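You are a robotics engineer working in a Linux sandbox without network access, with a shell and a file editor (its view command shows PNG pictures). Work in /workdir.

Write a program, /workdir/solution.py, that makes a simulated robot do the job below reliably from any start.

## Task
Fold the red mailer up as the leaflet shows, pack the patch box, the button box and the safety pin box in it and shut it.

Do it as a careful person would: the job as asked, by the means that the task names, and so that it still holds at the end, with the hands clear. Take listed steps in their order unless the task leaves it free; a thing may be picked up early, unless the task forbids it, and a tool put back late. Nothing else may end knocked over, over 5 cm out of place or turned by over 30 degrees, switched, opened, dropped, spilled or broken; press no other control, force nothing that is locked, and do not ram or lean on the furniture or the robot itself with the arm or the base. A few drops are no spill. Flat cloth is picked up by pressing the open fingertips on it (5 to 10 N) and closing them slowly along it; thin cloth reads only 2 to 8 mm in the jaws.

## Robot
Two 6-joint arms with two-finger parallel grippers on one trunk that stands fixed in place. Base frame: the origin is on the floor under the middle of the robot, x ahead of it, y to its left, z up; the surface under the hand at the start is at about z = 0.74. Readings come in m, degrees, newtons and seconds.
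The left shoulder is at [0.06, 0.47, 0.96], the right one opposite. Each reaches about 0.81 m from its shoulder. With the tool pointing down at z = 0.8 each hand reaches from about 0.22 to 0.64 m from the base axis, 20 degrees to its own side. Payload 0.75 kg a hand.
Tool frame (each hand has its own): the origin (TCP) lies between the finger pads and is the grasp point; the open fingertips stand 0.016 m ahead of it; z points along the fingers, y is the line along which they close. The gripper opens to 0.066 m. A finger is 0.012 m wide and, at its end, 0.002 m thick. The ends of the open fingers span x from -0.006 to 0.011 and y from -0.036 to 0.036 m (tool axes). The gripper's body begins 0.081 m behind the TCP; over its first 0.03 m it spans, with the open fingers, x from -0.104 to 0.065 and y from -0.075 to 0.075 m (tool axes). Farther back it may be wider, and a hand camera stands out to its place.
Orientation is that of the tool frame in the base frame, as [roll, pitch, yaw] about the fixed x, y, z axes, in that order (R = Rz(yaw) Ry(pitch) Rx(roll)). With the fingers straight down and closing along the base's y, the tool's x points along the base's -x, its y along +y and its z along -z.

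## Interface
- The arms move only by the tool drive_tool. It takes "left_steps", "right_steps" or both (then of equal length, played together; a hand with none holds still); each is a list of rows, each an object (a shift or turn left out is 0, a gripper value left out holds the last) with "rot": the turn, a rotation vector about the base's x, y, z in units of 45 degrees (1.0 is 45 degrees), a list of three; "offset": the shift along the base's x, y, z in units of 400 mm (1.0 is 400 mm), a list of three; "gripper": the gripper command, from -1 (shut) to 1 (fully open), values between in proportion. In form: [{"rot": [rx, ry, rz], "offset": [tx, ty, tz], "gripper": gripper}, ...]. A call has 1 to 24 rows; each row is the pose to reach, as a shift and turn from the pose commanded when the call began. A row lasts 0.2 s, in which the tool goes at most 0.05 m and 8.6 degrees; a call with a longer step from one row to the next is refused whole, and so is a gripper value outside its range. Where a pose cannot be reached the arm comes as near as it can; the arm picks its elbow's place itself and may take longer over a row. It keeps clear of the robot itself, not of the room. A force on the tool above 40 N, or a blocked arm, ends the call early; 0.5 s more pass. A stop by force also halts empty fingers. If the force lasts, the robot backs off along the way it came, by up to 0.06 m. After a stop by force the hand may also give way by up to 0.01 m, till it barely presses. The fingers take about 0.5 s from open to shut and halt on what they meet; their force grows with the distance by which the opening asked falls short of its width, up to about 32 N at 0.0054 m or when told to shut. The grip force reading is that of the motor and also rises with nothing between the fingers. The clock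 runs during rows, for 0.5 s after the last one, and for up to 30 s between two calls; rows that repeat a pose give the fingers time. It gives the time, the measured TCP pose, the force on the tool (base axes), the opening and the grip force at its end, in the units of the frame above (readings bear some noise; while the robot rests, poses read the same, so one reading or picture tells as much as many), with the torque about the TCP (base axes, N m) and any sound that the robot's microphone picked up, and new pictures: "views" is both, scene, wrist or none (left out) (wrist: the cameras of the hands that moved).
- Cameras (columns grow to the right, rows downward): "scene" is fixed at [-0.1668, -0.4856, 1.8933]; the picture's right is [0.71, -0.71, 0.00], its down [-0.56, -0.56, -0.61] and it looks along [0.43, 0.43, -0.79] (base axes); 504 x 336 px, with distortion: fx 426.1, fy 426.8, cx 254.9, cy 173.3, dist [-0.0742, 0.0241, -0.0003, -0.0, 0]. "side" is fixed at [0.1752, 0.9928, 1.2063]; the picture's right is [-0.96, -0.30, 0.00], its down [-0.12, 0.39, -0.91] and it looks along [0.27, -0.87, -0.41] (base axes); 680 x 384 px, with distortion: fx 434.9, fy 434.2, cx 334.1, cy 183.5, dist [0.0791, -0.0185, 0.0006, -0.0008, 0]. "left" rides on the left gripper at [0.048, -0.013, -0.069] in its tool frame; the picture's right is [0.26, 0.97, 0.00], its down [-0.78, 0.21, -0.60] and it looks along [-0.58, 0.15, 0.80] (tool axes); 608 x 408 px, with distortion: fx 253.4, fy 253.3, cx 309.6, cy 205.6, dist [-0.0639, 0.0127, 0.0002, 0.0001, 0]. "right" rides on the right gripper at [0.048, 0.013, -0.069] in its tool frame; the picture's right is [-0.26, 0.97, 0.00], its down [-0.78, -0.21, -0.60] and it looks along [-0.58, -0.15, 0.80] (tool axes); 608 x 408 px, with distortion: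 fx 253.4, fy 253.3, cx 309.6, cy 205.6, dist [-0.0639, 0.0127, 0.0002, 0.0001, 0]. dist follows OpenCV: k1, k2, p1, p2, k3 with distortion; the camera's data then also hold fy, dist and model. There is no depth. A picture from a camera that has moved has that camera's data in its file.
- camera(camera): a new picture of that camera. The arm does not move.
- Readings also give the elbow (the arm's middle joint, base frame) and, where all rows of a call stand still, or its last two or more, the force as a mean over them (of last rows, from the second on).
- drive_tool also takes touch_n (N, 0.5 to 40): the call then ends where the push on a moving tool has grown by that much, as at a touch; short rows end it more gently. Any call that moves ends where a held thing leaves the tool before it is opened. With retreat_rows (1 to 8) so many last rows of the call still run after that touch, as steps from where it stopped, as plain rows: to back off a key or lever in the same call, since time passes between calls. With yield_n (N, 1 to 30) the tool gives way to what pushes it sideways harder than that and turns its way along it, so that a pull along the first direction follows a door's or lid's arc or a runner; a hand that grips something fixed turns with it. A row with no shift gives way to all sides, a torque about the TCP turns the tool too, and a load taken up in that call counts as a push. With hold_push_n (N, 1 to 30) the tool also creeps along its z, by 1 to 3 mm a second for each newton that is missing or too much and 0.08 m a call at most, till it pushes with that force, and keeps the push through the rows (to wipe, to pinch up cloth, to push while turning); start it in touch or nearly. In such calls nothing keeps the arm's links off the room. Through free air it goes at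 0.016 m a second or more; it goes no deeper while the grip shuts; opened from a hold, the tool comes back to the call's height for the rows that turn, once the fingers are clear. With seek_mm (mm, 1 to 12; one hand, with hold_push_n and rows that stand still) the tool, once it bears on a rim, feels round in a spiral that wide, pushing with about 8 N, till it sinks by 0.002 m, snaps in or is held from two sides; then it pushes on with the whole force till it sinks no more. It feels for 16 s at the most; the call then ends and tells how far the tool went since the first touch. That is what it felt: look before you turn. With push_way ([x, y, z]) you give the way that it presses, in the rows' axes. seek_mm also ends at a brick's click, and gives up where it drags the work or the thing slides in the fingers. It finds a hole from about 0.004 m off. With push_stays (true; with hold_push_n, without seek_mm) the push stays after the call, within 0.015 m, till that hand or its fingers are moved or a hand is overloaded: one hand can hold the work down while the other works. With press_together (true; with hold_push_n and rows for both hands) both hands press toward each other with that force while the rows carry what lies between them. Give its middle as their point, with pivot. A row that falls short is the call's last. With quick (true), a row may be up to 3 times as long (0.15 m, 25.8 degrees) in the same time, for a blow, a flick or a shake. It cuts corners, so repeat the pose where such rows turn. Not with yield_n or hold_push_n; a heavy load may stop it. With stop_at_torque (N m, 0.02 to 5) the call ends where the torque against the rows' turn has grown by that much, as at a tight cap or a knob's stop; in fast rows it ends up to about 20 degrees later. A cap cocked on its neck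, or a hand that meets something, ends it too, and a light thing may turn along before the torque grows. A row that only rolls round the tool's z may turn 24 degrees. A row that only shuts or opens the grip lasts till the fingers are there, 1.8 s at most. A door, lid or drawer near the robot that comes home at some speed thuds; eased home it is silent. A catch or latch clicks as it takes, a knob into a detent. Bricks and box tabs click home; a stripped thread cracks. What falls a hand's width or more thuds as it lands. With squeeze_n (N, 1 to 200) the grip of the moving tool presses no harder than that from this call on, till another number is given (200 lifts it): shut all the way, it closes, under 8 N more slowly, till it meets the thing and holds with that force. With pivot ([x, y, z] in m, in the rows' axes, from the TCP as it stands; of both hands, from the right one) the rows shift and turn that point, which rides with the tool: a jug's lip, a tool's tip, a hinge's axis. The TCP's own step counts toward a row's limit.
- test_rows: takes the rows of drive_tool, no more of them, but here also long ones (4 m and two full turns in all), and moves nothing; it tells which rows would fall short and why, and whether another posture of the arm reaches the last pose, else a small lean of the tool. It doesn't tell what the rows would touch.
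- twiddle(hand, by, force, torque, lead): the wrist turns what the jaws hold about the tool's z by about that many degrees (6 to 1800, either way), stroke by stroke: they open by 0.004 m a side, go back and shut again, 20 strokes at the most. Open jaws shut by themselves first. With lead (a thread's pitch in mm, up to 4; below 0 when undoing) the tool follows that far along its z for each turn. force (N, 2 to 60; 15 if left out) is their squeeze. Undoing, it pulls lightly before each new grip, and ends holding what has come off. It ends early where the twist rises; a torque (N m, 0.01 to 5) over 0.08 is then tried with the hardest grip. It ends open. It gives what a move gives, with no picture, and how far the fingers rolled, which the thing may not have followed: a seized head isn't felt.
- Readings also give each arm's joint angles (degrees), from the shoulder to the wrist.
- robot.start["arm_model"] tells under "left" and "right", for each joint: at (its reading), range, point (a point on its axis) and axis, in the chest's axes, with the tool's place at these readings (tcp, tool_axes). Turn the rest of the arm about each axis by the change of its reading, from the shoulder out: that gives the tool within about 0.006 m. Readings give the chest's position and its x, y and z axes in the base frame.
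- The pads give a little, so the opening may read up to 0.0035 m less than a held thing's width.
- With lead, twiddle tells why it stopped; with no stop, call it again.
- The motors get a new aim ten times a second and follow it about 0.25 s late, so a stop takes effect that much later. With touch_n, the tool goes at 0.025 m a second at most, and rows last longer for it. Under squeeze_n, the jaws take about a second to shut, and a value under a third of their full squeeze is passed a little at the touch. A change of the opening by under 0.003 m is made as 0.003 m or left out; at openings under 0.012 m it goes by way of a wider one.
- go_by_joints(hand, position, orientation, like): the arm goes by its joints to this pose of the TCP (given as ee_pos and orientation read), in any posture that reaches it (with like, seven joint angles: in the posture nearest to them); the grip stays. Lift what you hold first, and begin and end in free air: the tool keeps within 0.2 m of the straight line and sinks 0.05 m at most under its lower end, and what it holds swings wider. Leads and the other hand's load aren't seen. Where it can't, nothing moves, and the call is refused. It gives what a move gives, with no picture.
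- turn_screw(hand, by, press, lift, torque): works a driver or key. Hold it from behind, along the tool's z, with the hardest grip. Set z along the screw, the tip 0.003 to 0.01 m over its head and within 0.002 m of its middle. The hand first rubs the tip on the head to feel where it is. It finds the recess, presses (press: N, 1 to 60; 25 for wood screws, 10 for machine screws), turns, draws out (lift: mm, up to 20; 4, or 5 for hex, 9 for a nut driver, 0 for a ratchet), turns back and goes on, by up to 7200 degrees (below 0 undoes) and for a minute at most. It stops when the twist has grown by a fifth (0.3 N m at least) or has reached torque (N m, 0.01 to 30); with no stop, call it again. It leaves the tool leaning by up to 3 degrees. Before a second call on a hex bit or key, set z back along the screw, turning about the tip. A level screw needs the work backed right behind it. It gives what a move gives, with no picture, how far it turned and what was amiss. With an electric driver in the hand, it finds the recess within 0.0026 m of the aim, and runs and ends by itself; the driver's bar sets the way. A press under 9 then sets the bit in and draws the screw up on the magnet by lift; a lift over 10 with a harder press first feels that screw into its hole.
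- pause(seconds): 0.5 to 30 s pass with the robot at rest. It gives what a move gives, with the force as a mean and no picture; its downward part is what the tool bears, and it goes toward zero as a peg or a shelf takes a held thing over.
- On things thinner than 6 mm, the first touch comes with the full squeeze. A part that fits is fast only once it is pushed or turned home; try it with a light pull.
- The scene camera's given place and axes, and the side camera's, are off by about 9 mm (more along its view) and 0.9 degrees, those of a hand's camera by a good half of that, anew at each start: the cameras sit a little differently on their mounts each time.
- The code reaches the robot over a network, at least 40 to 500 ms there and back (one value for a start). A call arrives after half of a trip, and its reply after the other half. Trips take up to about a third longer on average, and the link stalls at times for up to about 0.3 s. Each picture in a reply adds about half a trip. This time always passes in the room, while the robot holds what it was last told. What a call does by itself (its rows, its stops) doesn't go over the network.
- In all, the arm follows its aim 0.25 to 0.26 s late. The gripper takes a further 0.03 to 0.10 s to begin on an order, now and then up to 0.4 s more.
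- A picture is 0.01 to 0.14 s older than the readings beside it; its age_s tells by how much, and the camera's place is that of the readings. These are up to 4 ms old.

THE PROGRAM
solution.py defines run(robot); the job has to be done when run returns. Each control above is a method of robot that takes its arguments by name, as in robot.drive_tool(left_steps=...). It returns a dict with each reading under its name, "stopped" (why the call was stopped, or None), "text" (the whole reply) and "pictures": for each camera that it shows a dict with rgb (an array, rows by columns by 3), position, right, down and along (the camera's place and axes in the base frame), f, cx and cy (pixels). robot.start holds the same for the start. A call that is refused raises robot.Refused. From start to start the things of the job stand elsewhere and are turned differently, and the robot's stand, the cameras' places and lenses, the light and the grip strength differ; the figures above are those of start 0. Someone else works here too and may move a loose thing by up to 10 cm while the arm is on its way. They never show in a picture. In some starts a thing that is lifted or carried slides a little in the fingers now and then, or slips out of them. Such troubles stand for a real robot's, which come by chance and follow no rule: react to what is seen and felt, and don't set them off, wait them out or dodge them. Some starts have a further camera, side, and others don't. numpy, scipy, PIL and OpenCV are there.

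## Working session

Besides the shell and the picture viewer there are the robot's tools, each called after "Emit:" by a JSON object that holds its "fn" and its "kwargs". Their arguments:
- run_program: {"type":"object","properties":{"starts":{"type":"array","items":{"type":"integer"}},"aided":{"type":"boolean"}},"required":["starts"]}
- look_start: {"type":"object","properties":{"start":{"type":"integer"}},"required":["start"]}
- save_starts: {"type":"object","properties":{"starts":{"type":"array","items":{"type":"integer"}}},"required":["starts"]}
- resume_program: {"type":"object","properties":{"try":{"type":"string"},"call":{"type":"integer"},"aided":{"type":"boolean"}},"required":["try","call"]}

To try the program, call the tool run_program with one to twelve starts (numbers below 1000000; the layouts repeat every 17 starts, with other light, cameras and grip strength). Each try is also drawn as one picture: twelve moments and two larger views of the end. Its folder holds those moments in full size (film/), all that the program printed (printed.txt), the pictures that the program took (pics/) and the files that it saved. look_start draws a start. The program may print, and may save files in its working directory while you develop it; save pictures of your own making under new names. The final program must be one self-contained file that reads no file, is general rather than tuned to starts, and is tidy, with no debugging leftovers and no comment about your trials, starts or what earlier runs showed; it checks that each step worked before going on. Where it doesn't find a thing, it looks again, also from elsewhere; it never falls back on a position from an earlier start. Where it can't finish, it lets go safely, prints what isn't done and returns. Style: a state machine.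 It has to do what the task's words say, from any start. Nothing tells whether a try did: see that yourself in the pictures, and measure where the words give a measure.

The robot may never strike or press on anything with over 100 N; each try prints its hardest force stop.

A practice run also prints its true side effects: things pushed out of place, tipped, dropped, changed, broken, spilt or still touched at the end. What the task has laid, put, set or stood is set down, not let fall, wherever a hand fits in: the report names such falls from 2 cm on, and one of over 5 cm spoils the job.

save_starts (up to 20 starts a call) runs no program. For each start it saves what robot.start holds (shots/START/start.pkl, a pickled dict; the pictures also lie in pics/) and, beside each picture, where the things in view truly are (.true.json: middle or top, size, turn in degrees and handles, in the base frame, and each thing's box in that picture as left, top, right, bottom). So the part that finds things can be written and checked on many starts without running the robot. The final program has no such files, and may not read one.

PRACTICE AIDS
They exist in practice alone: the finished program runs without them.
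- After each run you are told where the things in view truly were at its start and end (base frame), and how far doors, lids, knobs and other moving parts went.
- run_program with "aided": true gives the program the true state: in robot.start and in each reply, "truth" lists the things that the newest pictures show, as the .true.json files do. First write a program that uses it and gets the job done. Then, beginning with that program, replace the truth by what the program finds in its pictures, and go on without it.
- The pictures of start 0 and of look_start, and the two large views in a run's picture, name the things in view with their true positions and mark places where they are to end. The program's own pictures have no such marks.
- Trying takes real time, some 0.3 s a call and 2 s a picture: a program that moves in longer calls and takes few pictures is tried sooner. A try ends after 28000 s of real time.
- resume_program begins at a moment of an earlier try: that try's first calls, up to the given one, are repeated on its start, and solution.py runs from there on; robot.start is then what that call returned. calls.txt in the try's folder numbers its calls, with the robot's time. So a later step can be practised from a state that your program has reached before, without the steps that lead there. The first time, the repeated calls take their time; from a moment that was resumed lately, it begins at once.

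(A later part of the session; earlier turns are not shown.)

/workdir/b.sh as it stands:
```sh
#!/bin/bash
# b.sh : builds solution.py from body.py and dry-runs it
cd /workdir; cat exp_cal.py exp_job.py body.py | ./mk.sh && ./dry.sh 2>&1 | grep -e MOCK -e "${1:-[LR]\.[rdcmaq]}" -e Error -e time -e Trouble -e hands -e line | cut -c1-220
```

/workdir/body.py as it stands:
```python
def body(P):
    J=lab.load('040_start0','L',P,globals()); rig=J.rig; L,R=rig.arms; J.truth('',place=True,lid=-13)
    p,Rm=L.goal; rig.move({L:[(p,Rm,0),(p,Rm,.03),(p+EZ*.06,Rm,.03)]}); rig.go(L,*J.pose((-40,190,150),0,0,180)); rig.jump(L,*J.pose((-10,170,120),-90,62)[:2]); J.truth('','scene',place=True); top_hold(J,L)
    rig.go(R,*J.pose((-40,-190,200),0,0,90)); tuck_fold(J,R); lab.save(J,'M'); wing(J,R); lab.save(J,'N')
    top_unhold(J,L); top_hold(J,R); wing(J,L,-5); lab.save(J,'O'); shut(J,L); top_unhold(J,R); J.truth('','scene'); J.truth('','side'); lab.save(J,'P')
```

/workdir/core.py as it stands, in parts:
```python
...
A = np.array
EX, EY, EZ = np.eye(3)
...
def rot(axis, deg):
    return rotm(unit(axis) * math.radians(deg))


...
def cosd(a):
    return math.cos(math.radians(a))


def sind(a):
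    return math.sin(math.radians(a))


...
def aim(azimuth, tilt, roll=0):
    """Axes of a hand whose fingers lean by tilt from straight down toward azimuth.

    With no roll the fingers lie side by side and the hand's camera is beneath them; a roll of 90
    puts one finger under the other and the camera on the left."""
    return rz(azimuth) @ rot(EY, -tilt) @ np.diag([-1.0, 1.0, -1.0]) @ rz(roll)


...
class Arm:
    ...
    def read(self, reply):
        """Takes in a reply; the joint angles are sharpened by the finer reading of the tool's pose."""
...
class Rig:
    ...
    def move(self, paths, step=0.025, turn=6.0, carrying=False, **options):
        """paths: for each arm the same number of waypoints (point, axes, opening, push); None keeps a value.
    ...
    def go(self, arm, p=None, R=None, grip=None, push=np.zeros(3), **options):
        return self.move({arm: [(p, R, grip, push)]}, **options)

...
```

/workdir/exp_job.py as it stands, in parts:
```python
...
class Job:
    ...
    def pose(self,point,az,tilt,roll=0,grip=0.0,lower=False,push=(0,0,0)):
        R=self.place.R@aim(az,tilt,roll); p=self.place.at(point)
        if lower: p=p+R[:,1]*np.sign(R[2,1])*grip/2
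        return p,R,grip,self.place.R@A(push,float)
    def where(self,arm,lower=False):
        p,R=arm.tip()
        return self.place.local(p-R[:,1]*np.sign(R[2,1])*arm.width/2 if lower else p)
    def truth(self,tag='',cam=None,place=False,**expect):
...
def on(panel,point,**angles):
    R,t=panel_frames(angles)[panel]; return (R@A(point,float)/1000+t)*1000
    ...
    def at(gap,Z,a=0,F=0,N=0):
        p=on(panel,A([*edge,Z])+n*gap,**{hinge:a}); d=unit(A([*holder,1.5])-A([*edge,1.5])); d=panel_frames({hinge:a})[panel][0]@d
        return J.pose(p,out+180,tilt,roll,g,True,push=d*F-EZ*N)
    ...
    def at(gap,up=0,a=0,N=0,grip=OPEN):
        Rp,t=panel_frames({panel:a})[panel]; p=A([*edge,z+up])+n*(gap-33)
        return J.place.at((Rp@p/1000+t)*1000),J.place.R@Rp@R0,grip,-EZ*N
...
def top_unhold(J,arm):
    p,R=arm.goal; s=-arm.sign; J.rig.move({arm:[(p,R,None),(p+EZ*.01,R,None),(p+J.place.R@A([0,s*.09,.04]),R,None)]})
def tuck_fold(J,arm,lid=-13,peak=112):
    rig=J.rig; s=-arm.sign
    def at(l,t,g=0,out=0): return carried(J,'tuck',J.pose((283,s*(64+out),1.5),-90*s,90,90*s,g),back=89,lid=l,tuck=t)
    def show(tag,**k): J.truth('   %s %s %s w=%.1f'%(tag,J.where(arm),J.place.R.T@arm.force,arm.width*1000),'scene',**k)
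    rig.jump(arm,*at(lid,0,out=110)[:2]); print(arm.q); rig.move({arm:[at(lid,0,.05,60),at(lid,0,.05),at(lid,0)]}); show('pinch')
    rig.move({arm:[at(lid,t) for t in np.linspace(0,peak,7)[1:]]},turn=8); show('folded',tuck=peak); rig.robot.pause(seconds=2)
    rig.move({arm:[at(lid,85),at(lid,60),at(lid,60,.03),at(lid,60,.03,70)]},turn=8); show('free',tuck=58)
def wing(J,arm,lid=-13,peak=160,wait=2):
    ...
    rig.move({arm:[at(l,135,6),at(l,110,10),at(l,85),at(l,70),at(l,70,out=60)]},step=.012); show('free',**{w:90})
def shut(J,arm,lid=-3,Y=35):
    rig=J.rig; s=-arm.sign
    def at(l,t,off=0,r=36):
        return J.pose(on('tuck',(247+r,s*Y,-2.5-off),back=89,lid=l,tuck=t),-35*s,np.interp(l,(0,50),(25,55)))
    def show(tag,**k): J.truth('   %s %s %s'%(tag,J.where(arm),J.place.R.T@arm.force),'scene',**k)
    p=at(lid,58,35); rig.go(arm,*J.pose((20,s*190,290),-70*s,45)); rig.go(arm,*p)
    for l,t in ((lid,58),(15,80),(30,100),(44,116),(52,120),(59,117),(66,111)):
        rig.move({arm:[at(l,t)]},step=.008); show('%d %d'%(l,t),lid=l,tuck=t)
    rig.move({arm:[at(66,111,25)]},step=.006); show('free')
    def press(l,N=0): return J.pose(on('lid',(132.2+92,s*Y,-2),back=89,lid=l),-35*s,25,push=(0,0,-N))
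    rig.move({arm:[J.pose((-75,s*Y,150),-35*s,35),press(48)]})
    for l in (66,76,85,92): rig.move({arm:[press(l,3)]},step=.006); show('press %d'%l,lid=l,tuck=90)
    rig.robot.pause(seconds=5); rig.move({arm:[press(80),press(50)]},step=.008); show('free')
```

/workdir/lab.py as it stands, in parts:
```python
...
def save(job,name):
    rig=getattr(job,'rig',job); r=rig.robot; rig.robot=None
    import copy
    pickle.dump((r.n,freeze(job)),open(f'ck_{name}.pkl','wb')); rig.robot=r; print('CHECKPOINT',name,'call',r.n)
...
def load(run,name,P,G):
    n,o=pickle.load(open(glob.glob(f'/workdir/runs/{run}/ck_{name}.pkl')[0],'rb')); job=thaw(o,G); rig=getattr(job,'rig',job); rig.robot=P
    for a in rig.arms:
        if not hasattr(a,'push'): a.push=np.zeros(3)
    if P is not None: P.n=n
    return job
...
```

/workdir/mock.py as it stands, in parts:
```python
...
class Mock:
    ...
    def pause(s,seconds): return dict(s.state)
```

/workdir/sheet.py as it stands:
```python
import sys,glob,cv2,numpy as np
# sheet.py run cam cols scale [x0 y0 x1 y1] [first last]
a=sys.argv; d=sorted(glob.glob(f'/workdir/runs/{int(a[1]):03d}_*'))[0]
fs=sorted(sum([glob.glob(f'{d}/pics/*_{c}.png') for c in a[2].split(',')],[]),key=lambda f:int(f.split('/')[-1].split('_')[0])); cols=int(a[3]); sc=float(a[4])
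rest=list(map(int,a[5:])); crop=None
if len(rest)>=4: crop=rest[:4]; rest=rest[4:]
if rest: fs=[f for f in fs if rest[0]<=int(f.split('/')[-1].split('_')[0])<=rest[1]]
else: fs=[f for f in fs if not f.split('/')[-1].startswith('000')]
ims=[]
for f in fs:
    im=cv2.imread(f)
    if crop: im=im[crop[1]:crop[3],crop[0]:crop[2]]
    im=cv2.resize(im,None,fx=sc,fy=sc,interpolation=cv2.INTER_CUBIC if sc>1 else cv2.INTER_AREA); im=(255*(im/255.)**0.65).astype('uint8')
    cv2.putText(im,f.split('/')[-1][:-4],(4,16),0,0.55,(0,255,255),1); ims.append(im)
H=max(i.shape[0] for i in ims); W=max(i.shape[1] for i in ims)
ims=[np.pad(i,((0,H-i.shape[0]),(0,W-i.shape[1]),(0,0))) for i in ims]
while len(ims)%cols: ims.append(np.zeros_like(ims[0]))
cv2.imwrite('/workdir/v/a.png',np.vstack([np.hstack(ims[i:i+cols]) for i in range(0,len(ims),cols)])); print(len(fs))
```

View /workdir/start0/pics/000_scene.png

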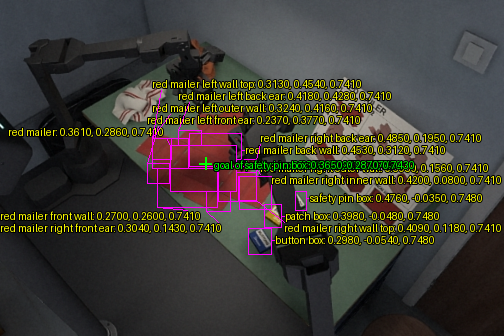

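```bash
cd /workdir && cat dry.sh mk.sh && python - <<'E'
import re
s=open('exp_job.py').read()
s=s.replace("-35*s,np.interp(l,(0,50),(25,55)))","-52*s,np.interp(l,(0,50),(25,52)))").replace("J.pose((-75,s*Y,150),-35*s,35)","J.pose((-75,s*Y,150),-45*s,35)")
open('exp_job.py','w').write(s)
E
./b.sh '.'
```

```text
#!/bin/bash
# dry.sh [start] : runs solution.body on the kinematic mock
cd /workdir; python3 - <<F
import solution,mock,lab
lab.save=lambda *a:None; lab.DRY=True
P=lab.Proxy(mock.Mock(${1:-0})); solution.Rig.look=lambda s,a:None
old=lab.load
def load(run,name,P_,G):
    j=old(run,name,P_,G); P._r=mock.Mock(0,getattr(j,'rig',j)); mock.Mock.job=j if hasattr(j,'rig') else None; return j
lab.load=load
solution.body(P); print('sim time %.0f'%P._r.time)
F
#!/bin/bash
# usage: mk.sh < body(P) ; src/*.py + experiment body -> solution.py
cd /workdir; cat src/*.py > core.py
{ cat core.py; echo "
import sys; sys.path.insert(0,'/workdir')
import lab
def run(robot): lab.main(robot,body)"; cat; } > solution.py
python3 -c "import solution"
      ~ drive L.f+:lfe=0 L.f+:lt=0 L.f+:li=0 L.f-:lfe=0 L.f-:lo=0 L.f-:lt=0
      ~ drive L.f+:lo=0 L.f+:lt=0 L.f-:lfe=1 L.f-:lo=0 L.f-:lt=0
hold [-15.4  99.5  66.4] [ 0.  -0.3 -0.6]
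      ~ drive L.f+:lo=0 L.f+:lt=1 L.f-:lfe=1 L.f-:lo=0 L.f-:lt=1
[13.3 35.7 99.7 95.3 83.3 56.8]
      ~ drive L.f+:lo=0 L.f+:lt=1 L.f-:lfe=1 L.f-:lo=0 L.f-:lt=1 R.f+:tuck=0 R.f-:tuck=0
   pinch [ 96.7 -64.  221. ] [-0.6  0.6 -0.5] w=0.0
      ~ drive L.f+:lo=0 L.f+:lt=1 L.f-:lfe=1 L.f-:lo=0 L.f-:lt=1 R.f+:tuck=0 R.f-:rw=0
   folded [ 52.4 -64.  181. ] [-0.6  0.6 -0.5] w=0.0
      ~ drive L.f+:lo=0 L.f+:lt=1 L.f-:lfe=1 L.f-:lo=0 L.f-:lt=1 R.f-:tuck=0 R.f-:rw=0
   free [  62.1 -134.   211.2] [-0.6  0.6 -0.5] w=30.0
      ~ jump L.f+:lo=0 L.f+:lt=1 L.f-:lfe=1 L.f-:lo=0 L.f-:lt=1
[   9.7   45.9   86.    77.8   78.3 -117.3]
   -5 10 [  96.8 -128.8  139.1] [-0.6  0.6 -0.5] w=66.0
   3 35 [  70.  -122.5  143. ] [-0.6  0.6 -0.5] w=66.0
      ~ drive L.f+:lo=0 L.f+:lt=1 L.f-:lfe=1 L.f-:lo=0 L.f-:lt=1 R.f+:rw=0
   3 65 [  54.5 -106.3  142.5] [-0.6  0.6 -0.5] w=66.0
   1 95 [ 51.3 -85.  142.4] [-0.6  0.6 -0.5] w=66.0
   -1 120 [ 48.8 -67.5 142.9] [-0.6  0.6 -0.5] w=46.6
   -3 142 [ 53.2 -55.  143.1] [-0.6  0.6 -0.5] w=30.5
      ~ drive L.f+:lo=0 L.f+:lt=1 L.f-:lfe=1 L.f-:lo=0 L.f-:lt=1 R.f+:rw=0 R.f-:lid=0
   -3 160 [ 57.8 -48.3 142.8] [-0.6  0.6 -0.5] w=17.3
      ~ drive L.f+:lo=0 L.f+:lt=1 L.f-:lfe=1 L.f-:lo=0 L.f-:lt=1
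   free [  59.9 -163.   142.8] [-0.6  0.6 -0.5] w=66.0
      ~ drive R.f+:rfe=0 R.f+:ro=0 R.f+:rt=0 R.f-:ro=0 R.f-:rt=0
hold [-15.7 -99.   65.9] [-0.6  0.6 -0.5]
      ~ jump R.f+:rfe=0 R.f+:ro=0 R.f+:rt=0 R.f-:ro=0 R.f-:rt=1
[   5.8   37.2  101.4   85.3   74.8 -130.9]
      ~ drive L.f-:lw=1 R.f+:rfe=0 R.f+:ro=0 R.f+:rt=0 R.f-:ro=0 R.f-:rt=1
   3 10 [ 87.5 128.8 143.6] [-0.  -0.3 -0.6] w=66.0
      ~ drive R.f+:rfe=0 R.f+:ro=0 R.f+:rt=0 R.f-:ro=0 R.f-:rt=1
   11 35 [ 60.4 122.5 143.7] [-0.  -0.3 -0.6] w=66.0
      ~ drive L.f-:lw=0 R.f+:rfe=0 R.f+:ro=0 R.f+:rt=0 R.f-:ro=0 R.f-:rt=1
   11 65 [ 45.1 106.3 141. ] [-0.  -0.3 -0.6] w=66.0
   9 95 [ 41.9  85.  140.5] [-0.  -0.3 -0.6] w=66.0
   7 120 [ 39.4  67.5 140.6] [-0.  -0.3 -0.6] w=46.6
   5 142 [ 43.8  55.  141.5] [-0.  -0.3 -0.6] w=30.5
      ~ drive L.f+:lid=0 L.f-:lw=0 R.f+:rfe=0 R.f+:ro=0 R.f+:rt=0 R.f-:ro=0 R.f-:rt=1
   5 160 [ 48.4  48.3 141.8] [-0.  -0.3 -0.6] w=17.3
      ~ drive R.f+:rfe=0 R.f+:ro=0 R.f+:rt=0 R.f-:ro=0 R.f-:rt=1
   free [ 50.4 163.  142.1] [-0.  -0.3 -0.6] w=66.0
   -3 58 [ 41.5  35.  214.1] [-0.  -0.3 -0.6]
      ~ drive L.f+:tuck=0 L.f-:tuck=0 R.f+:rfe=0 R.f+:ro=0 R.f+:rt=0 R.f-:ro=0 R.f-:rt=1
   15 80 [ -3.7  35.  187.9] [-0.  -0.3 -0.6]
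   30 100 [-25.9  35.  156. ] [-0.  -0.3 -0.6]
MOCK: jump left [ 59.1  15.5 115.1 -51.8   9.3  58.9] [ 59.7  16.  117.3 -84.2   7.9  91.6]
      ~ drive L.f+:tuck=0 L.f-:tuck=0 R.f+:rfe=0 R.f+:ro=0 R.f+:rt=0 R.f-:ro=0 R.f-:rt=1 L.q6=8
   44 116 [-34.7  35.  126.5] [-0.  -0.3 -0.6]
      ~ drive L.f+:tuck=0 L.f-:tuck=1 R.f+:rfe=0 R.f+:ro=0 R.f+:rt=0 R.f-:ro=0 R.f-:rt=1 L.q6=9 L.q5=143
   52 120 [-38.5  35.  112. ] [-0.  -0.3 -0.6]
      ~ drive R.f+:rfe=0 R.f+:ro=0 R.f+:rt=0 R.f-:ro=0 R.f-:rt=1 L.q5=145
   59 117 [-44.2  35.  100. ] [-0.  -0.3 -0.6]
      ~ drive R.f+:rfe=0 R.f+:ro=0 R.f+:rt=0 R.f-:ro=0 R.f-:rt=1 L.q5=147
   66 111 [-50.3  35.   87.6] [-0.  -0.3 -0.6]
      ~ drive L.cam-stand=12 R.f+:rfe=0 R.f+:ro=0 R.f+:rt=0 R.f-:ro=0 R.f-:rt=1 L.q5=147
   free [-75.2  35.   89.5] [-0.  -0.3 -0.6]
MOCK: jump left [  66.5   21.3  125.4 -140.4   22.2  153.7] [  66.9   16.1  121.8 -113.9   15.8  128.4]
MOCK: jump left [  66.7   18.3  122.5 -114.1   15.8  128.6] [ 66.9  13.9 118.1 -73.6  14.9  89.2]
MOCK: jump left [ 66.7  16.  118.8 -73.7  15.1  89.4] [ 66.4  12.4 113.9 -44.2  20.4  60.8]
      ~ drive L.cam-stand=12 R.f+:rfe=0 R.f+:ro=0 R.f+:rt=0 R.f-:ro=0 R.f-:rt=1 L.q5=140
      ~ drive L.f+:lid=0 L.f-:lid=0 R.f+:rfe=0 R.f+:ro=0 R.f+:rt=0 R.f-:ro=0 R.f-:rt=1
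   press 66 [-22.7  36.8 112.7] [-0.  -0.3 -0.6]
      ~ drive L.f+:lid=0 L.f+:tuck=0 L.f-:lid=0 L.f-:tuck=0 R.f+:rfe=0 R.f+:ro=0 R.f+:rt=0 R.f-:ro=0 R.f-:rt=1
   press 76 [-28.7  36.9  97.9] [-0.  -0.3 -0.6]
      ~ drive L.f+:lid=0 L.f+:tuck=1 L.f-:lid=0 L.f-:tuck=0 R.f+:rfe=0 R.f+:ro=0 R.f+:rt=0 R.f-:ro=0 R.f-:rt=1
   press 85 [-31.9  37.   83.9] [-0.  -0.3 -0.6]
      ~ drive L.f+:lid=0 L.f-:lid=0 L.f-:tuck=1 R.f+:rfe=0 R.f+:ro=0 R.f+:rt=0 R.f-:ro=0 R.f-:rt=1
   press 92 [-32.8  37.   72.7] [-0.  -0.3 -0.6]
      ~ drive R.f+:rfe=0 R.f+:ro=0 R.f+:rt=0 R.f-:ro=0 R.f-:rt=1
   free [ -6.9  35.  137.9] [-0.  -0.3 -0.6]
sim time 113
```

```bash
cd /workdir && python - <<'E'
s=open('exp_job.py').read()
s=s.replace("""        return J.pose(on('tuck',(247+r,s*Y,-2.5-off),back=89,lid=l,tuck=t),-52*s,np.interp(l,(0,50),(25,52)))""",
"""        N=0 if off else max(0,t-60)*.085; T=0 if off else max(0,l-15)*.04; a=l+t
        return J.pose(on('tuck',(247+r,s*Y,-2.5-off),back=89,lid=l,tuck=t),-12*s,np.interp(l,(0,50),(20,42)),push=N*A([-cosd(a),0,-sind(a)])+T*A([-sind(a),0,cosd(a)]))""")
s=s.replace("J.pose((-75,s*Y,150),-45*s,35)","J.pose((-75,s*Y,150),-12*s,30)").replace("back=89,lid=l),-35*s,25,push","back=89,lid=l),-12*s,20,push").replace("J.pose((20,s*190,290),-70*s,45)","J.pose((10,s*190,290),-40*s,25)")
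s=s.replace("at(lid,60,.03),at(lid,60,.03,70)]","at(lid,60,.016),at(lid,60,.016,70)]")
open('exp_job.py','w').write(s)
E
./b.sh '.' | sed 's/L.f+:lo=0 L.f+:lt=1 L.f-:lfe=1 L.f-:lo=0 L.f-:lt=1//; s/R.f+:rfe=0 R.f+:ro=0 R.f+:rt=0 R.f-:ro=0 R.f-:rt=1//' | sed -n '4,12p;38,80p'
```

```text
      ~ drive 
[13.3 35.7 99.7 95.3 83.3 56.8]
      ~ drive  R.f+:tuck=0 R.f-:tuck=0
   pinch [ 96.7 -64.  221. ] [-0.6  0.6 -0.5] w=0.0
      ~ drive  R.f+:tuck=0 R.f-:rw=0
   folded [ 52.4 -64.  181. ] [-0.6  0.6 -0.5] w=0.0
      ~ drive  R.f-:tuck=0 R.f-:rw=0
   free [  62.1 -134.   211.2] [-0.6  0.6 -0.5] w=16.0
      ~ jump 
      ~ drive L.f+:lid=0 L.f-:lw=0 
   5 160 [ 48.4  48.3 141.8] [-0.  -0.3 -0.6] w=17.3
      ~ drive 
   free [ 50.4 163.  142.1] [-0.  -0.3 -0.6] w=66.0
   -3 58 [ 41.5  35.  214.1] [-0.  -0.3 -0.6]
      ~ drive L.f+:tuck=0 L.f-:tuck=0 
   15 80 [ -4.   35.8 185.6] [-0.  -0.3 -0.6]
   30 100 [-23.8  37.7 152.9] [-0.  -0.3 -0.6]
   44 116 [-28.6  39.6 124.2] [-0.  -0.3 -0.6]
   52 120 [-31.1  40.  110.7] [-0.  -0.3 -0.6]
   59 117 [-36.9  39.8  98.8] [-0.  -0.3 -0.6]
   66 111 [-43.9  39.4  86.1] [-0.  -0.3 -0.6]
   free [-75.2  35.   89.5] [-0.  -0.3 -0.6]
      ~ drive 
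      ~ drive L.f+:lid=0 L.f-:lid=0 
   press 66 [-22.7  36.5 112.9] [-0.  -0.3 -0.6]
      ~ drive L.f+:lid=0 L.f+:tuck=0 L.f-:lid=0 L.f-:tuck=0 
   press 76 [-28.7  36.6  98.1] [-0.  -0.3 -0.6]
      ~ drive L.f+:lid=0 L.f+:tuck=1 L.f-:lid=0 L.f-:tuck=0 
   press 85 [-31.9  36.7  84.1] [-0.  -0.3 -0.6]
      ~ drive L.f+:lid=0 L.f-:lid=0 
   press 92 [-32.8  36.8  72.9] [-0.  -0.3 -0.6]
      ~ drive 
   free [ -6.9  35.  137.9] [-0.  -0.3 -0.6]
sim time 114
```

Emit:
{"fn": "resume_program", "kwargs": {"try": "040_start0", "call": 390, "aided": true}}

```text
start 0: the program ran to its end; ended at 860 s after 90 calls; force stops 0; side effects: kit box flap is still touched; picture: runs/041_start0/film.png
truly, at the start (base frame, m): red mailer middle [0.361, 0.286, 0.741], turned -74.0 degrees; patch box middle [0.398, -0.048, 0.748], turned -84.0 degrees; red mailer inside top [0.365, 0.287, 0.743], turned -74.0 degrees; button box middle [0.298, -0.054, 0.748], turned -105.0 degrees; safety pin box middle [0.476, -0.035, 0.748], turned -108.0 degrees; red mailer front wall middle [0.27, 0.26, 0.741], turned to 0.0 degrees (shut 90.0, open 0.0); red mailer right front ear middle [0.304, 0.143, 0.741], turned to -0.0 degrees (shut 90.0, open 0.0); red mailer right outer wall middle [0.398, 0.156, 0.741], turned to -0.0 degrees (shut 90.0, open 0.0); red mailer back wall middle [0.453, 0.312, 0.741], turned to -0.0 degrees (shut 90.0, open 0.0); red mailer right inner wall middle [0.42, 0.08, 0.741], turned to 0.0 degrees (shut 90.0, open 0.0); red mailer right wall top middle [0.409, 0.118, 0.741], turned to 0.0 degrees (shut 90.0, open 0.0); red mailer left front ear middle [0.237, 0.377, 0.741], turned to -0.0 degrees (shut 90.0, open 0.0); red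 mailer right back ear middle [0.485, 0.195, 0.741], turned to 0.0 degrees (shut 90.0, open 0.0); red mailer left outer wall middle [0.324, 0.416, 0.741], turned to -0.0 degrees (shut 90.0, open 0.0); red mailer left back ear middle [0.418, 0.428, 0.741], turned to 0.0 degrees (shut 90.0, open 0.0); red mailer left wall top middle [0.313, 0.454, 0.741], turned to 0.0 degrees (shut 90.0, open 0.0)
truly, at the end (base frame, m): red mailer middle [0.376, 0.009, 0.742], turned -90.0 degrees; patch box middle [0.508, -0.232, 0.748], turned 180.0 degrees; red mailer inside top [0.38, 0.009, 0.743], turned -90.0 degrees; button box middle [0.51, -0.156, 0.748], turned 180.0 degrees; red mailer tuck flap middle [0.395, 0.009, 0.945], turned to 54.2 degrees (shut 90.0, open 0.0); red mailer left lid wing middle [0.403, 0.096, 0.869], turned to 90.3 degrees (shut 90.0, open 0.0); red mailer lid middle [0.43, 0.009, 0.872], turned to 6.8 degrees (shut 90.0, open 0.0); red mailer left wall top middle [0.376, 0.104, 0.815], turned to 83.6 degrees (shut 90.0, open 0.0); red mailer right lid wing middle [0.403, -0.078, 0.869], turned to 90.8 degrees (shut 90.0, open 0.0); red mailer right wall top middle [0.377, -0.087, 0.815], turned to 89.7 degrees (shut 90.0, open 0.0); red mailer left inner wall middle [0.376, 0.1, 0.78], turned to 95.8 degrees (shut 90.0, open 0.0); red mailer front wall middle [0.317, 0.009, 0.778], turned to 89.5 degrees (shut 90.0, open 0.0); red mailer left outer wall middle [0.376, 0.107, 0.778], turned to 89.7 degrees (shut 90.0, open 0.0); red mailer left front ear middle [0.343, 0.104, 0.777], turned to 89.5 degrees (shut 90.0, open 0.0); red mailer right outer wall middle [0.377, -0.09, 0.778], turned to 89.6 degrees (shut 90.0, open 0.0); red mailer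 right inner wall middle [0.377, -0.083, 0.779], turned to 89.7 degrees (shut 90.0, open 0.0)
truly, parts that move: red mailer front wall turns from 90 (shut) to 0 (open) degrees: 0 at the start, 0 to 89.5 on the way, 89.5 at the end; red mailer right front ear turns from 90 (shut) to 0 (open) degrees: -0 at the start, -11.2 to 153.8 on the way, 89.5 at the end; red mailer right outer wall turns from 90 (shut) to 0 (open) degrees: -0 at the start, -0 to 90.3 on the way, 89.6 at the end; red mailer back wall turns from 90 (shut) to 0 (open) degrees: -0 at the start, -0 to 91.1 on the way, 91 at the end; red mailer right inner wall turns from 90 (shut) to 0 (open) degrees: 0 at the start, 0 to 107.8 on the way, 89.7 at the end; red mailer right wall top turns from 90 (shut) to 0 (open) degrees: 0 at the start, -1.1 to 98.7 on the way, 89.7 at the end; red mailer left front ear turns from 90 (shut) to 0 (open) degrees: -0 at the start, -0 to 90 on the way, 89.5 at the end; red mailer right back ear turns from 90 (shut) to 0 (open) degrees: 0 at the start, -11.8 to 152.3 on the way, 89.5 at the end
```

```bash
cd /workdir && cat runs/041_start0/out.txt | cut -c1-260; python sheet.py 41 scene 6 1.6 170 100 330 260
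```

```text
[390]  at [0. 1. 1.] yaw -0 tilt 0 front=89 lfe=90 lo=90 lt=85 rfe=90 ro=90 rt=90 li=96 ri=90 rw=1.2
[394]  at [-0. -1.  1.] yaw -0 tilt 0 lid=-13 lfe=90 lo=90 lt=84 rfe=90 ro=90 rt=90 li=96 ri=90 rw=1.2
hold [-10.7  93.9  81.3] [ 3.1 -0.5 16.4]
[13.3 35.8 99.3 95.  83.4 57.1]
[401]    pinch [ 97.8 -63.4 221.7] [-1.6 -1.8  2.1] w=1.8 at [-0.  0.  2.] yaw -1 tilt 0 front=89 back=89 lid=-13 lfe=90 lo=90 lt=84 rt=90 li=96 rw=1.2
[403]    folded [ 51.  -62.7 183.1] [-4.3 -3.2  2.6] w=2.0 at [ 1. -0.  2.] yaw +0 tilt 0 front=89 back=89 lid=-11 lfe=90 lo=90 lt=84 rt=90 tuck=109 li=96 rw=-6
[406]    free [  62.7 -133.5  211.7] [ 4.1  1.5 -1.4] w=15.8 at [ 1. -0.  1.] yaw +0 tilt 0 front=89 back=89 lid=-12 lfe=90 lo=90 lt=84 rt=90 tuck=60 li=96 rw=-1.4
CHECKPOINT M call 406
[   9.7   46.    85.5   77.5   78.5 -116.6]
[410]    -5 10 [  98.7 -130.5  139.7] [ 5.6 -0.  -2.6] w=65.6 at [ 1. -0.  2.] yaw +0 tilt 0 front=89 back=91 lid=-5 lfe=90 lo=90 lt=84 ro=90 rt=90 li=96 rw=10
[412]    3 35 [  74.5 -126.   144.7] [ 6.3 -1.1 -1.3] w=65.3 at [-0.  0.  2.] yaw -1 tilt 0 front=89 back=91 lfe=90 lo=90 lt=84 ro=90 rt=90 li=96 rw=26
[414]    3 65 [  58.6 -109.1  143.5] [ 4.  -0.7 -2.1] w=65.6 at [-0. -1.  2.] yaw -1 tilt 0 front=89 lid=0.8 lfe=90 lo=90 lt=84 ro=90 rt=90 tuck=60 li=96 ri=90 rw=59
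[416]    1 95 [ 53.1 -87.3 142.1] [-2.5 -4.   1.9] w=65.6 at [-1. -1.  2.] yaw -1 tilt 0 lfe=90 lo=90 lt=84 ro=90 rt=90 tuck=60 li=96 ri=90 rw=94
[418]    -1 120 [ 51.  -69.9 143.5] [-3.6 -4.5  1.5] w=46.4 at [-1. -1.  2.] yaw -1 tilt 0 lid=-4.6 lfe=90 lo=90 lt=84 ro=90 rt=90 tuck=60 li=96 ri=90 rw=119
[420]    -3 142 [ 54.3 -56.9 142.7] [-3.5 -4.2  1.3] w=28.8 at [-0. -1.  2.] yaw -1 tilt 0 lid=-7 lfe=90 lo=90 lt=84 ro=90 rt=90 tuck=60 li=96 ri=90 rw=140
[422]    -3 160 [ 58.5 -50.8 142.2] [-2.9 -4.1  1.6] w=16.7 at [-0. -1.  2.] yaw -1 tilt 0 front=89 lid=-6 lfe=90 lo=90 lt=84 rt=90 tuck=60 li=96 ri=90 rw=160
[425]    free [  60.4 -162.9  143.6] [ 4.5  1.4 -2.5] w=66.0 at [-0. -1.  1.] yaw -1 tilt 0 front=89 back=90 lid=-8 lfe=90 lo=90 lt=84 ro=90 rt=90 li=96 rw=91
CHECKPOINT N call 425
hold [-10.9 -94.   81.1] [ 1.5 -0.1 17. ]
[   5.7   36.8  101.9   85.3   74.4 -131. ]
[432]    3 10 [ 88.7 129.3 144.1] [ 3.7 -0.3 -3.6] w=65.8 at [-0. -2.  2.] yaw -1 tilt 0 front=90 back=91 lid=-1.1 lo=90 lt=84 rfe=90 ro=90 rt=90 lw=16 ri=90 rw=91
[434]    11 35 [ 64.2 125.2 145.2] [ 3.4  0.7 -1. ] w=65.8 at [-1. -2.  2.] yaw -1 tilt 0 front=90 lid=9 lo=90 lt=84 rfe=90 ro=90 rt=90 lw=28 li=96 ri=90 rw=91
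[436]    11 65 [ 48.7 108.6 142.4] [ 4.8  0.4 -2.2] w=65.8 at [-1. -2.  2.] yaw -1 tilt 0 front=90 lid=9 lo=90 lt=84 rfe=90 ro=90 rt=90 lw=59 li=96 ri=90 rw=91
[438]    9 95 [ 44.2  87.  142.3] [-1.   3.5  1.1] w=66.0 at [-1. -2.  2.] yaw -1 tilt 0 lid=7 lo=90 lt=84 rfe=90 ro=90 rt=90 tuck=60 lw=91 li=96 ri=90 rw=91
[440]    7 120 [ 41.3  69.1 142.4] [-2.2  4.5  1.6] w=47.7 at [-1. -2.  2.] yaw -1 tilt 0 lid=3.3 lo=90 lt=84 rfe=90 ro=90 rt=90 tuck=60 lw=116 li=96 ri=90 rw=91
[442]    5 142 [ 44.9  56.4 142.2] [-1.7  4.   2.5] w=28.6 at [-1. -2.  2.] yaw -1 tilt 1 lid=1.7 lo=90 lt=84 rfe=90 ro=90 rt=90 tuck=60 lw=139 li=96 ri=90 rw=91
[444]    5 160 [ 49.5  48.9 142.7] [-2.8  3.8  1.3] w=17.6 at [-1. -2.  3.] yaw -1 tilt 1 lid=1.7 lo=90 lt=84 rfe=90 ro=90 rt=90 tuck=60 lw=158 li=96 ri=90 rw=91
[447]    free [ 50.5 162.6 141.7] [ 2.7 -0.8 -3. ] w=65.8 at [-1. -2.  1.] yaw -1 tilt 0 front=90 back=90 lid=-0.8 lo=90 lt=84 rfe=90 ro=90 rt=90 lw=90 ri=90 rw=91
CHECKPOINT O call 447
[451]    -3 58 [ 40.9  35.3 214.1] [ 4.7 -5.1  1.1] at [-1. -2.  2.] yaw -1 tilt 0 front=90 back=90 lid=-0.8 lt=84 rfe=90 ro=90 rt=90 tuck=60 lw=90 ri=90 rw=91
[453]    15 80 [ -1.8  36.3 188.4] [ 2.9 -4.6  2.5] at [-1. -2.  1.] yaw -1 tilt 0 front=90 back=91 lid=17 lt=84 rfe=90 ro=90 rt=90 tuck=71 lw=90 ri=90 rw=91
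[455]    30 100 [-25.2  36.2 158. ] [-0.6  0.6  6.8] at [-1. -2.  1.] yaw -1 tilt 0 front=90 back=91 lid=32 lt=84 rfe=90 ro=90 rt=90 tuck=92 lw=90 ri=90 rw=91
[457]    44 116 [-31.5  36.4 128.5] [-2.4 -1.3  5.2] at [-0. -2.  1.] yaw -1 tilt 0 front=90 lid=39 lfe=90 lt=84 rfe=90 ro=90 rt=90 tuck=117 lw=90 ri=90 rw=91
[459]    52 120 [-33.   37.8 113.5] [-0.9 -1.1  3.7] at [-0. -2.  1.] yaw -1 tilt 0 front=90 lid=34 lfe=90 lt=84 rfe=90 ro=90 rt=90 tuck=122 lw=90 ri=90 rw=91
[461]    59 117 [-37.3  39.7 100.1] [-0.3 -0.8  1.2] at [-0. -2.  1.] yaw -1 tilt 0 front=90 lid=18 lfe=90 lt=84 rfe=90 ro=90 rt=90 tuck=70 lw=90 ri=90 rw=91
[463]    66 111 [-44.2  40.   86.4] [ 0.3 -0.1  1.9] at [-0. -2.  1.] yaw -1 tilt 0 front=90 lfe=90 lo=90 lt=84 rfe=90 ro=90 rt=90 lw=90 li=96 ri=90 rw=91
[465]    free [-76.2  34.7  89. ] [ 0.4 -3.4 -2.5] at [-0. -2.  1.] yaw -1 tilt 0 front=90 lfe=90 lt=84 rfe=90 ro=90 rt=90 tuck=70 lw=90 li=96 ri=90 rw=91
[468]    press 66 [-23.   36.7 112.9] [ 0.2 -0.4  1.6] at [-0. -2.  1.] yaw -1 tilt 0 front=90 lid=10 lt=84 rfe=90 ro=90 rt=90 tuck=69 lw=90 li=96 ri=90 rw=91
[470]    press 76 [-28.1  36.3  98.2] [ 1.2 -1.4  1.8] at [-0. -2.  1.] yaw -1 tilt 0 front=90 lid=10 lfe=90 lt=84 rfe=90 ro=90 rt=90 lw=90 li=96 ri=90 rw=91
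[472]    press 85 [-32.   36.2  84.3] [ 0.6 -1.   1.8] at [-0. -2.  1.] yaw -1 tilt 0 front=90 lfe=90 lo=90 lt=84 rfe=90 ro=90 rt=90 lw=90 li=96 ri=90 rw=91
[474]    press 92 [-32.8  36.2  74. ] [ 1.  -0.2  2.1] at [-0. -2.  1.] yaw -1 tilt 0 front=90 lfe=90 lo=90 lt=84 rfe=90 ro=90 rt=90 lw=90 li=96 ri=90 rw=91
[477]    free [ -7.   35.  138.1] [-1.2 -0.3 -2.9] at [-0. -2.  2.] yaw -1 tilt 0 front=90 lid=6 lt=84 rfe=90 ro=90 rt=90 tuck=54 lw=90 li=96 ri=90 rw=91
[479]  at [ 2. -1.  2.] yaw -3 tilt 0 front=90 lid=7 lfe=90 lo=90 lt=84 ro=90 rt=90 tuck=54 lw=90 li=96 rw=91
[480]  at [ 2. -0.  2.] yaw -3 tilt 0 front=90 lid=7 lfe=90 lo=90 lt=84 ro=90 rt=90 tuck=54 lw=90 li=96 ri=90 rw=91
CHECKPOINT P call 480
real time 207 s
35
```

View /workdir/v/a.png

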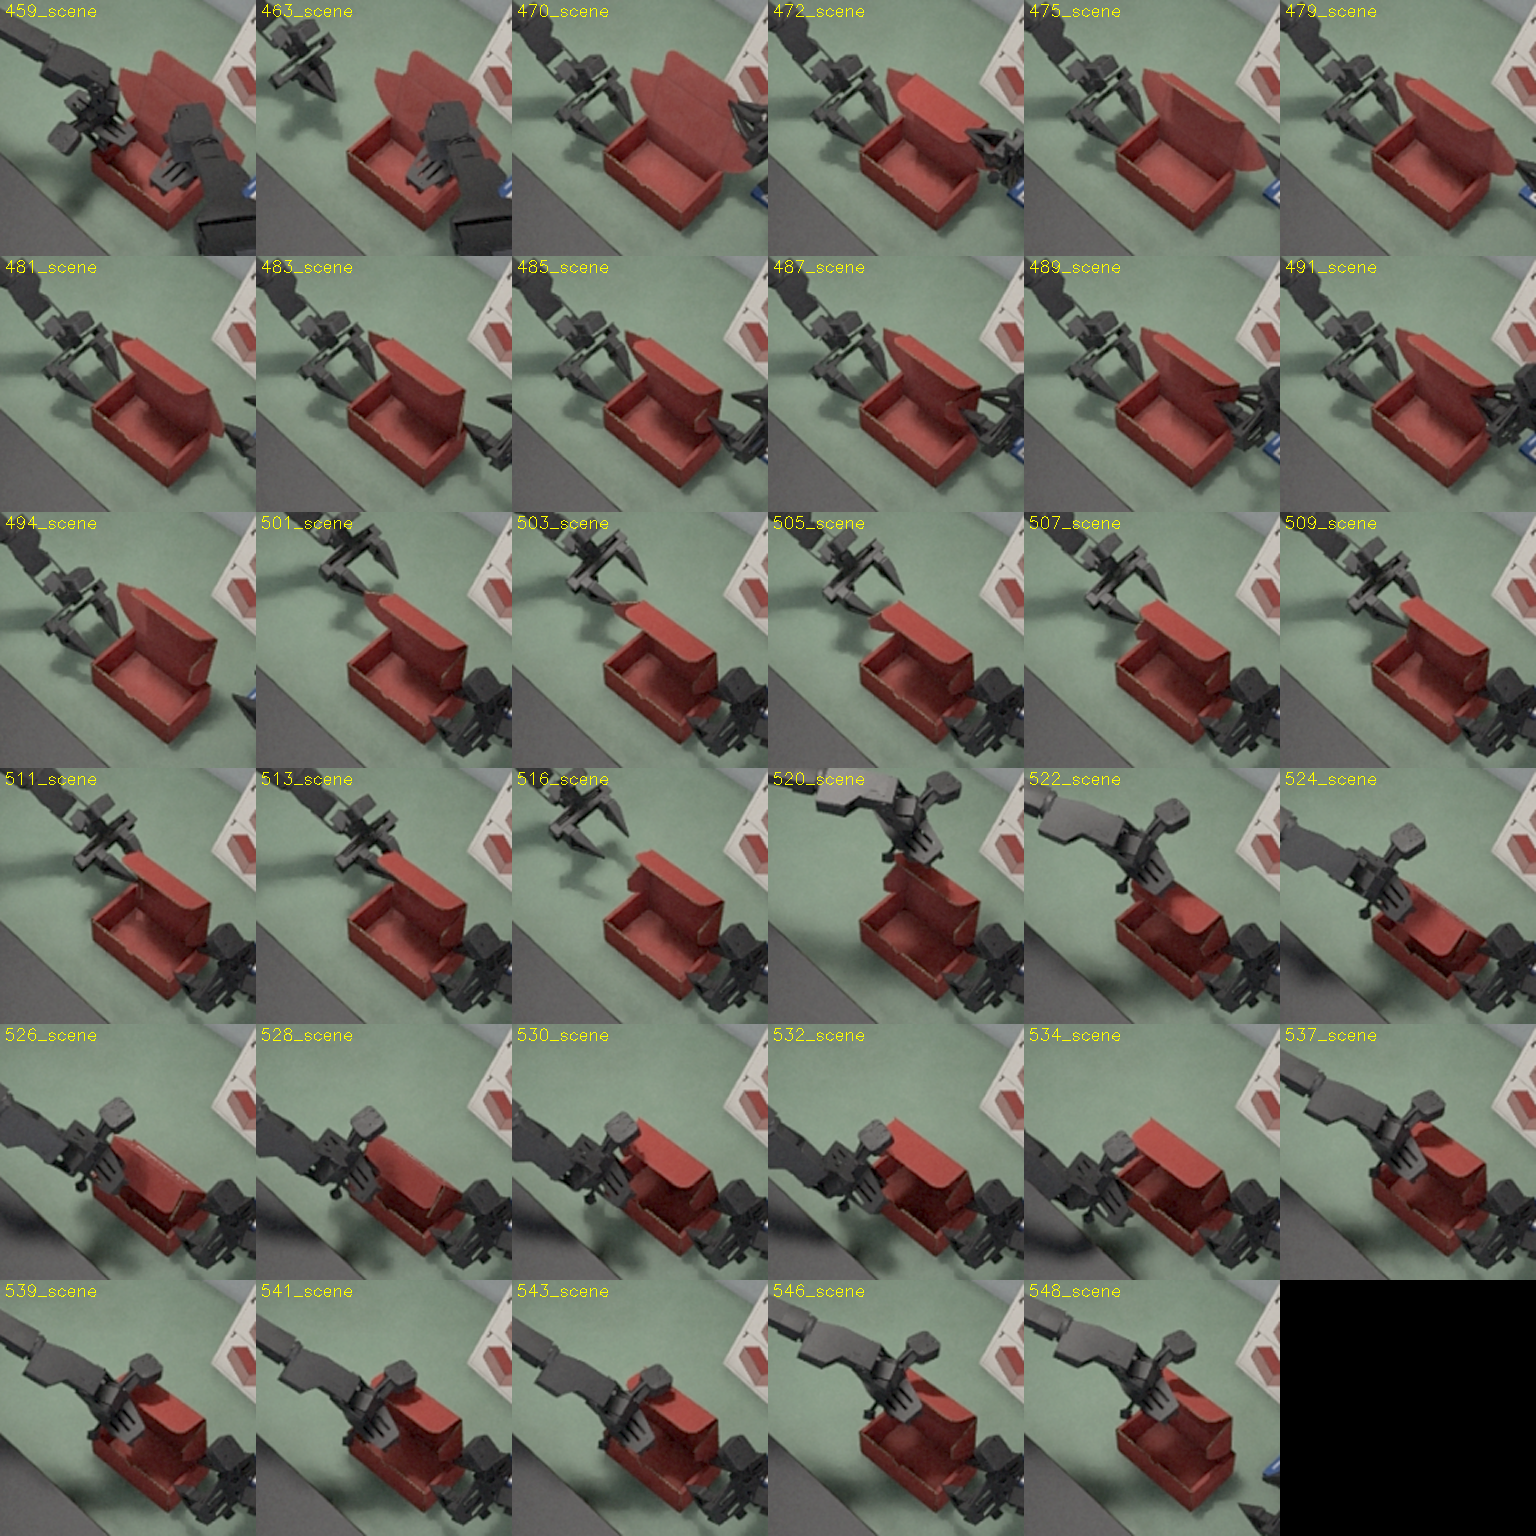

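```bash
cd /workdir
python - <<'E'
s=open('exp_job.py').read()
i=s.index('def shut(')
s=s[:i]+'''def shut(J,arm,lid=-1,Y=30):
    rig=J.rig; s=-arm.sign
    def jaws(l,t,r,a,gap=None,tilt=None,push=(0,0,0),up=0):
        T=on('tuck',(247+r,s*Y,-1),back=90,lid=l,tuck=t); C=on('lid',(247-a,s*Y,-1),back=90,lid=l)
        if tilt is None: d=C-T; tilt=math.degrees(math.atan2(d[2],d[0])); gap=np.linalg.norm(d)
        u=A([cosd(tilt),0,sind(tilt)]); mid=T+u*gap/2 if r else C-u*gap/2
        return J.place.at(mid+EZ*up),J.place.R@rot(EY,-tilt)@aim(-90*s,22),gap/1000,J.place.R@A(push,float)
    def show(tag,**k): J.truth('   %s %s %s w=%.1f'%(tag,J.where(arm),J.place.R.T@arm.force,arm.width*1000),'scene',**k)
    rig.go(arm,*J.pose((20,s*190,270),-90*s,35)); rig.go(arm,*jaws(lid,60,38,0,66,0,up=30))
    for w in ((lid,60,38,0,66,0),(15,78,38,0,60,0,(0,0,-2)),(30,95,40,24,None,None,(1,0,-3)),(42,112,40,34,None,None,(2,0,-3)),(52,120,40,40,None,None,(3,0,-3)),(58,118,38,40,None,None,(3,0,-3)),(65,112,34,40,None,None,(3,0,-3))):
        rig.move({arm:[jaws(*w)]},step=.008); show('%d %d'%w[:2],lid=w[0],tuck=w[1])
    for l,tilt in ((66,22),(75,12),(84,5),(91,0)):
        rig.move({arm:[jaws(l,90,0,38,66,tilt,(0,0,-3))]},step=.006); show('press %d'%l,lid=l,tuck=90)
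    rig.robot.pause(seconds=8); J.truth('',arm.side); rig.move({arm:[jaws(88,90,0,38,66,0),jaws(88,90,0,38,66,0,up=15),jaws(88,90,0,38,66,0,up=110)]},step=.008); show('free')
'''
open('exp_job.py','w').write(s)
open('body.py','w').write('''def body(P):
    J=lab.load('041_start0','O',P,globals()); rig=J.rig; L,R=rig.arms; J.truth('','scene',place=True)
    shut(J,L); top_unhold(J,R); J.truth('','scene'); P.pause(seconds=20); J.truth('','side'); J.truth('','left'); lab.save(J,'P')
''')
E
./b.sh '.' | sed 's/R.f+:rfe=0 R.f+:ro=0 R.f+:rt=0 R.f-:ro=0 R.f-:rt=1//'
```

```text
      ~ drive R.f+:rt=1 R.f-:rt=1
      ~ drive L.f-:tuck=0 R.f+:rt=1 R.f-:rt=1
   -1 60 [ 62.7  30.  211.2] [-0.  -0.3 -0.6] w=66.0
      ~ drive L.f+:lid=0 L.f+:tuck=0 L.f-:tuck=0 R.f+:rt=1 R.f-:rt=1
   15 78 [ 20.7  30.9 183.5] [-0.  -0.3 -0.6] w=60.0
   30 95 [ -7.3  32.3 150.3] [-0.  -0.3 -0.6] w=48.4
      ~ drive L.f+:lid=0 L.f-:tuck=0 R.f+:rt=1 R.f-:rt=1
   42 112 [-12.8  33.2 127.5] [-0.  -0.3 -0.6] w=45.8
   52 120 [-14.8  34.1 111.2] [-0.  -0.3 -0.6] w=44.3
   58 118 [-19.2  34.2 103.9] [-0.  -0.3 -0.6] w=44.5
   65 112 [-24.4  34.2  95.8] [-0.  -0.3 -0.6] w=45.8
      ~ drive L.f+:lid=0 R.f+:rt=1 R.f-:rt=1
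   press 66 [-41.7  32.1  92. ] [-0.  -0.3 -0.6] w=66.0
   press 75 [-48.   32.1  86.1] [-0.  -0.3 -0.6] w=66.0
   press 84 [-51.2  32.   78.5] [-0.  -0.3 -0.6] w=66.0
   press 91 [-52.   31.9  72.1] [-0.  -0.3 -0.6] w=66.0
      ~ drive R.f+:rt=1 R.f-:rt=1
   free [-50.7  30.  190.2] [-0.  -0.3 -0.6] w=66.0
sim time 33
```

Emit:
{"fn": "resume_program", "kwargs": {"try": "041_start0", "call": 447, "aided": true}}

```text
start 0: the program ran to its end; ended at 880 s after 34 calls; force stops 0; side effects: none; picture: runs/042_start0/film.png
truly, at the start (base frame, m): red mailer middle [0.361, 0.286, 0.741], turned -74.0 degrees; patch box middle [0.398, -0.048, 0.748], turned -84.0 degrees; red mailer inside top [0.365, 0.287, 0.743], turned -74.0 degrees; button box middle [0.298, -0.054, 0.748], turned -105.0 degrees; safety pin box middle [0.476, -0.035, 0.748], turned -108.0 degrees; red mailer front wall middle [0.27, 0.26, 0.741], turned to 0.0 degrees (shut 90.0, open 0.0); red mailer right front ear middle [0.304, 0.143, 0.741], turned to -0.0 degrees (shut 90.0, open 0.0); red mailer right outer wall middle [0.398, 0.156, 0.741], turned to -0.0 degrees (shut 90.0, open 0.0); red mailer back wall middle [0.453, 0.312, 0.741], turned to -0.0 degrees (shut 90.0, open 0.0); red mailer right inner wall middle [0.42, 0.08, 0.741], turned to 0.0 degrees (shut 90.0, open 0.0); red mailer right wall top middle [0.409, 0.118, 0.741], turned to 0.0 degrees (shut 90.0, open 0.0); red mailer left front ear middle [0.237, 0.377, 0.741], turned to -0.0 degrees (shut 90.0, open 0.0); red mailer right back ear middle [0.485, 0.195, 0.741], turned to 0.0 degrees (shut 90.0, open 0.0); red mailer left outer wall middle [0.324, 0.416, 0.741], turned to -0.0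 degrees (shut 90.0, open 0.0); red mailer left back ear middle [0.418, 0.428, 0.741], turned to 0.0 degrees (shut 90.0, open 0.0); red mailer left wall top middle [0.313, 0.454, 0.741], turned to 0.0 degrees (shut 90.0, open 0.0)
truly, at the end (base frame, m): red mailer middle [0.372, 0.007, 0.741], turned -88.0 degrees; patch box middle [0.508, -0.232, 0.748], turned 180.0 degrees; button box middle [0.51, -0.156, 0.748], turned 180.0 degrees; safety pin box middle [0.509, -0.307, 0.748], turned -180.0 degrees; red mailer right wall top middle [0.376, -0.088, 0.815], turned to 89.7 degrees (shut 90.0, open 0.0); red mailer right outer wall middle [0.377, -0.091, 0.778], turned to 89.6 degrees (shut 90.0, open 0.0); red mailer right lid wing middle [0.378, -0.079, 0.785], turned to 90.9 degrees (shut 90.0, open 0.0); red mailer right inner wall middle [0.376, -0.084, 0.779], turned to 89.7 degrees (shut 90.0, open 0.0); red mailer lid middle [0.373, 0.007, 0.812], turned to 91.1 degrees (shut 90.0, open 0.0); red mailer left wall top middle [0.368, 0.102, 0.815], turned to 83.6 degrees (shut 90.0, open 0.0); red mailer front wall middle [0.313, 0.005, 0.778], turned to 89.3 degrees (shut 90.0, open 0.0); red mailer tuck flap middle [0.316, 0.005, 0.777], turned to 88.5 degrees (shut 90.0, open 0.0); red mailer left inner wall middle [0.368, 0.099, 0.779], turned to 95.8 degrees (shut 90.0, open 0.0); red mailer left outer wall middle [0.368, 0.106, 0.778], turned to 89.7 degrees (shut 90.0, open 0.0); red mailer back wall middle [0.431, 0.01, 0.778], turned to 91.0 degrees (shut 90.0, open 0.0); mailer leaflet middle [0.721, -0.129, 0.873], turned -97.0 degrees
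truly, parts that move: red mailer front wall turns from 90 (shut) to 0 (open) degrees: 0 at the start, 0 to 89.5 on the way, 89.3 at the end; red mailer right front ear turns from 90 (shut) to 0 (open) degrees: -0 at the start, -0 to 90 on the way, 89.5 at the end; red mailer right outer wall turns from 90 (shut) to 0 (open) degrees: -0 at the start, -0 to 90.3 on the way, 89.6 at the end; red mailer back wall turns from 90 (shut) to 0 (open) degrees: -0 at the start, -0 to 91.1 on the way, 91 at the end; red mailer right inner wall turns from 90 (shut) to 0 (open) degrees: 0 at the start, 0 to 89.7 on the way, 89.7 at the end; red mailer right wall top turns from 90 (shut) to 0 (open) degrees: 0 at the start, 0 to 89.7 on the way, 89.7 at the end; red mailer left front ear turns from 90 (shut) to 0 (open) degrees: -0 at the start, -0 to -0 on the way, -0 at the end; red mailer right back ear turns from 90 (shut) to 0 (open) degrees: 0 at the start, 0 to 0 on the way, 0 at the end
```

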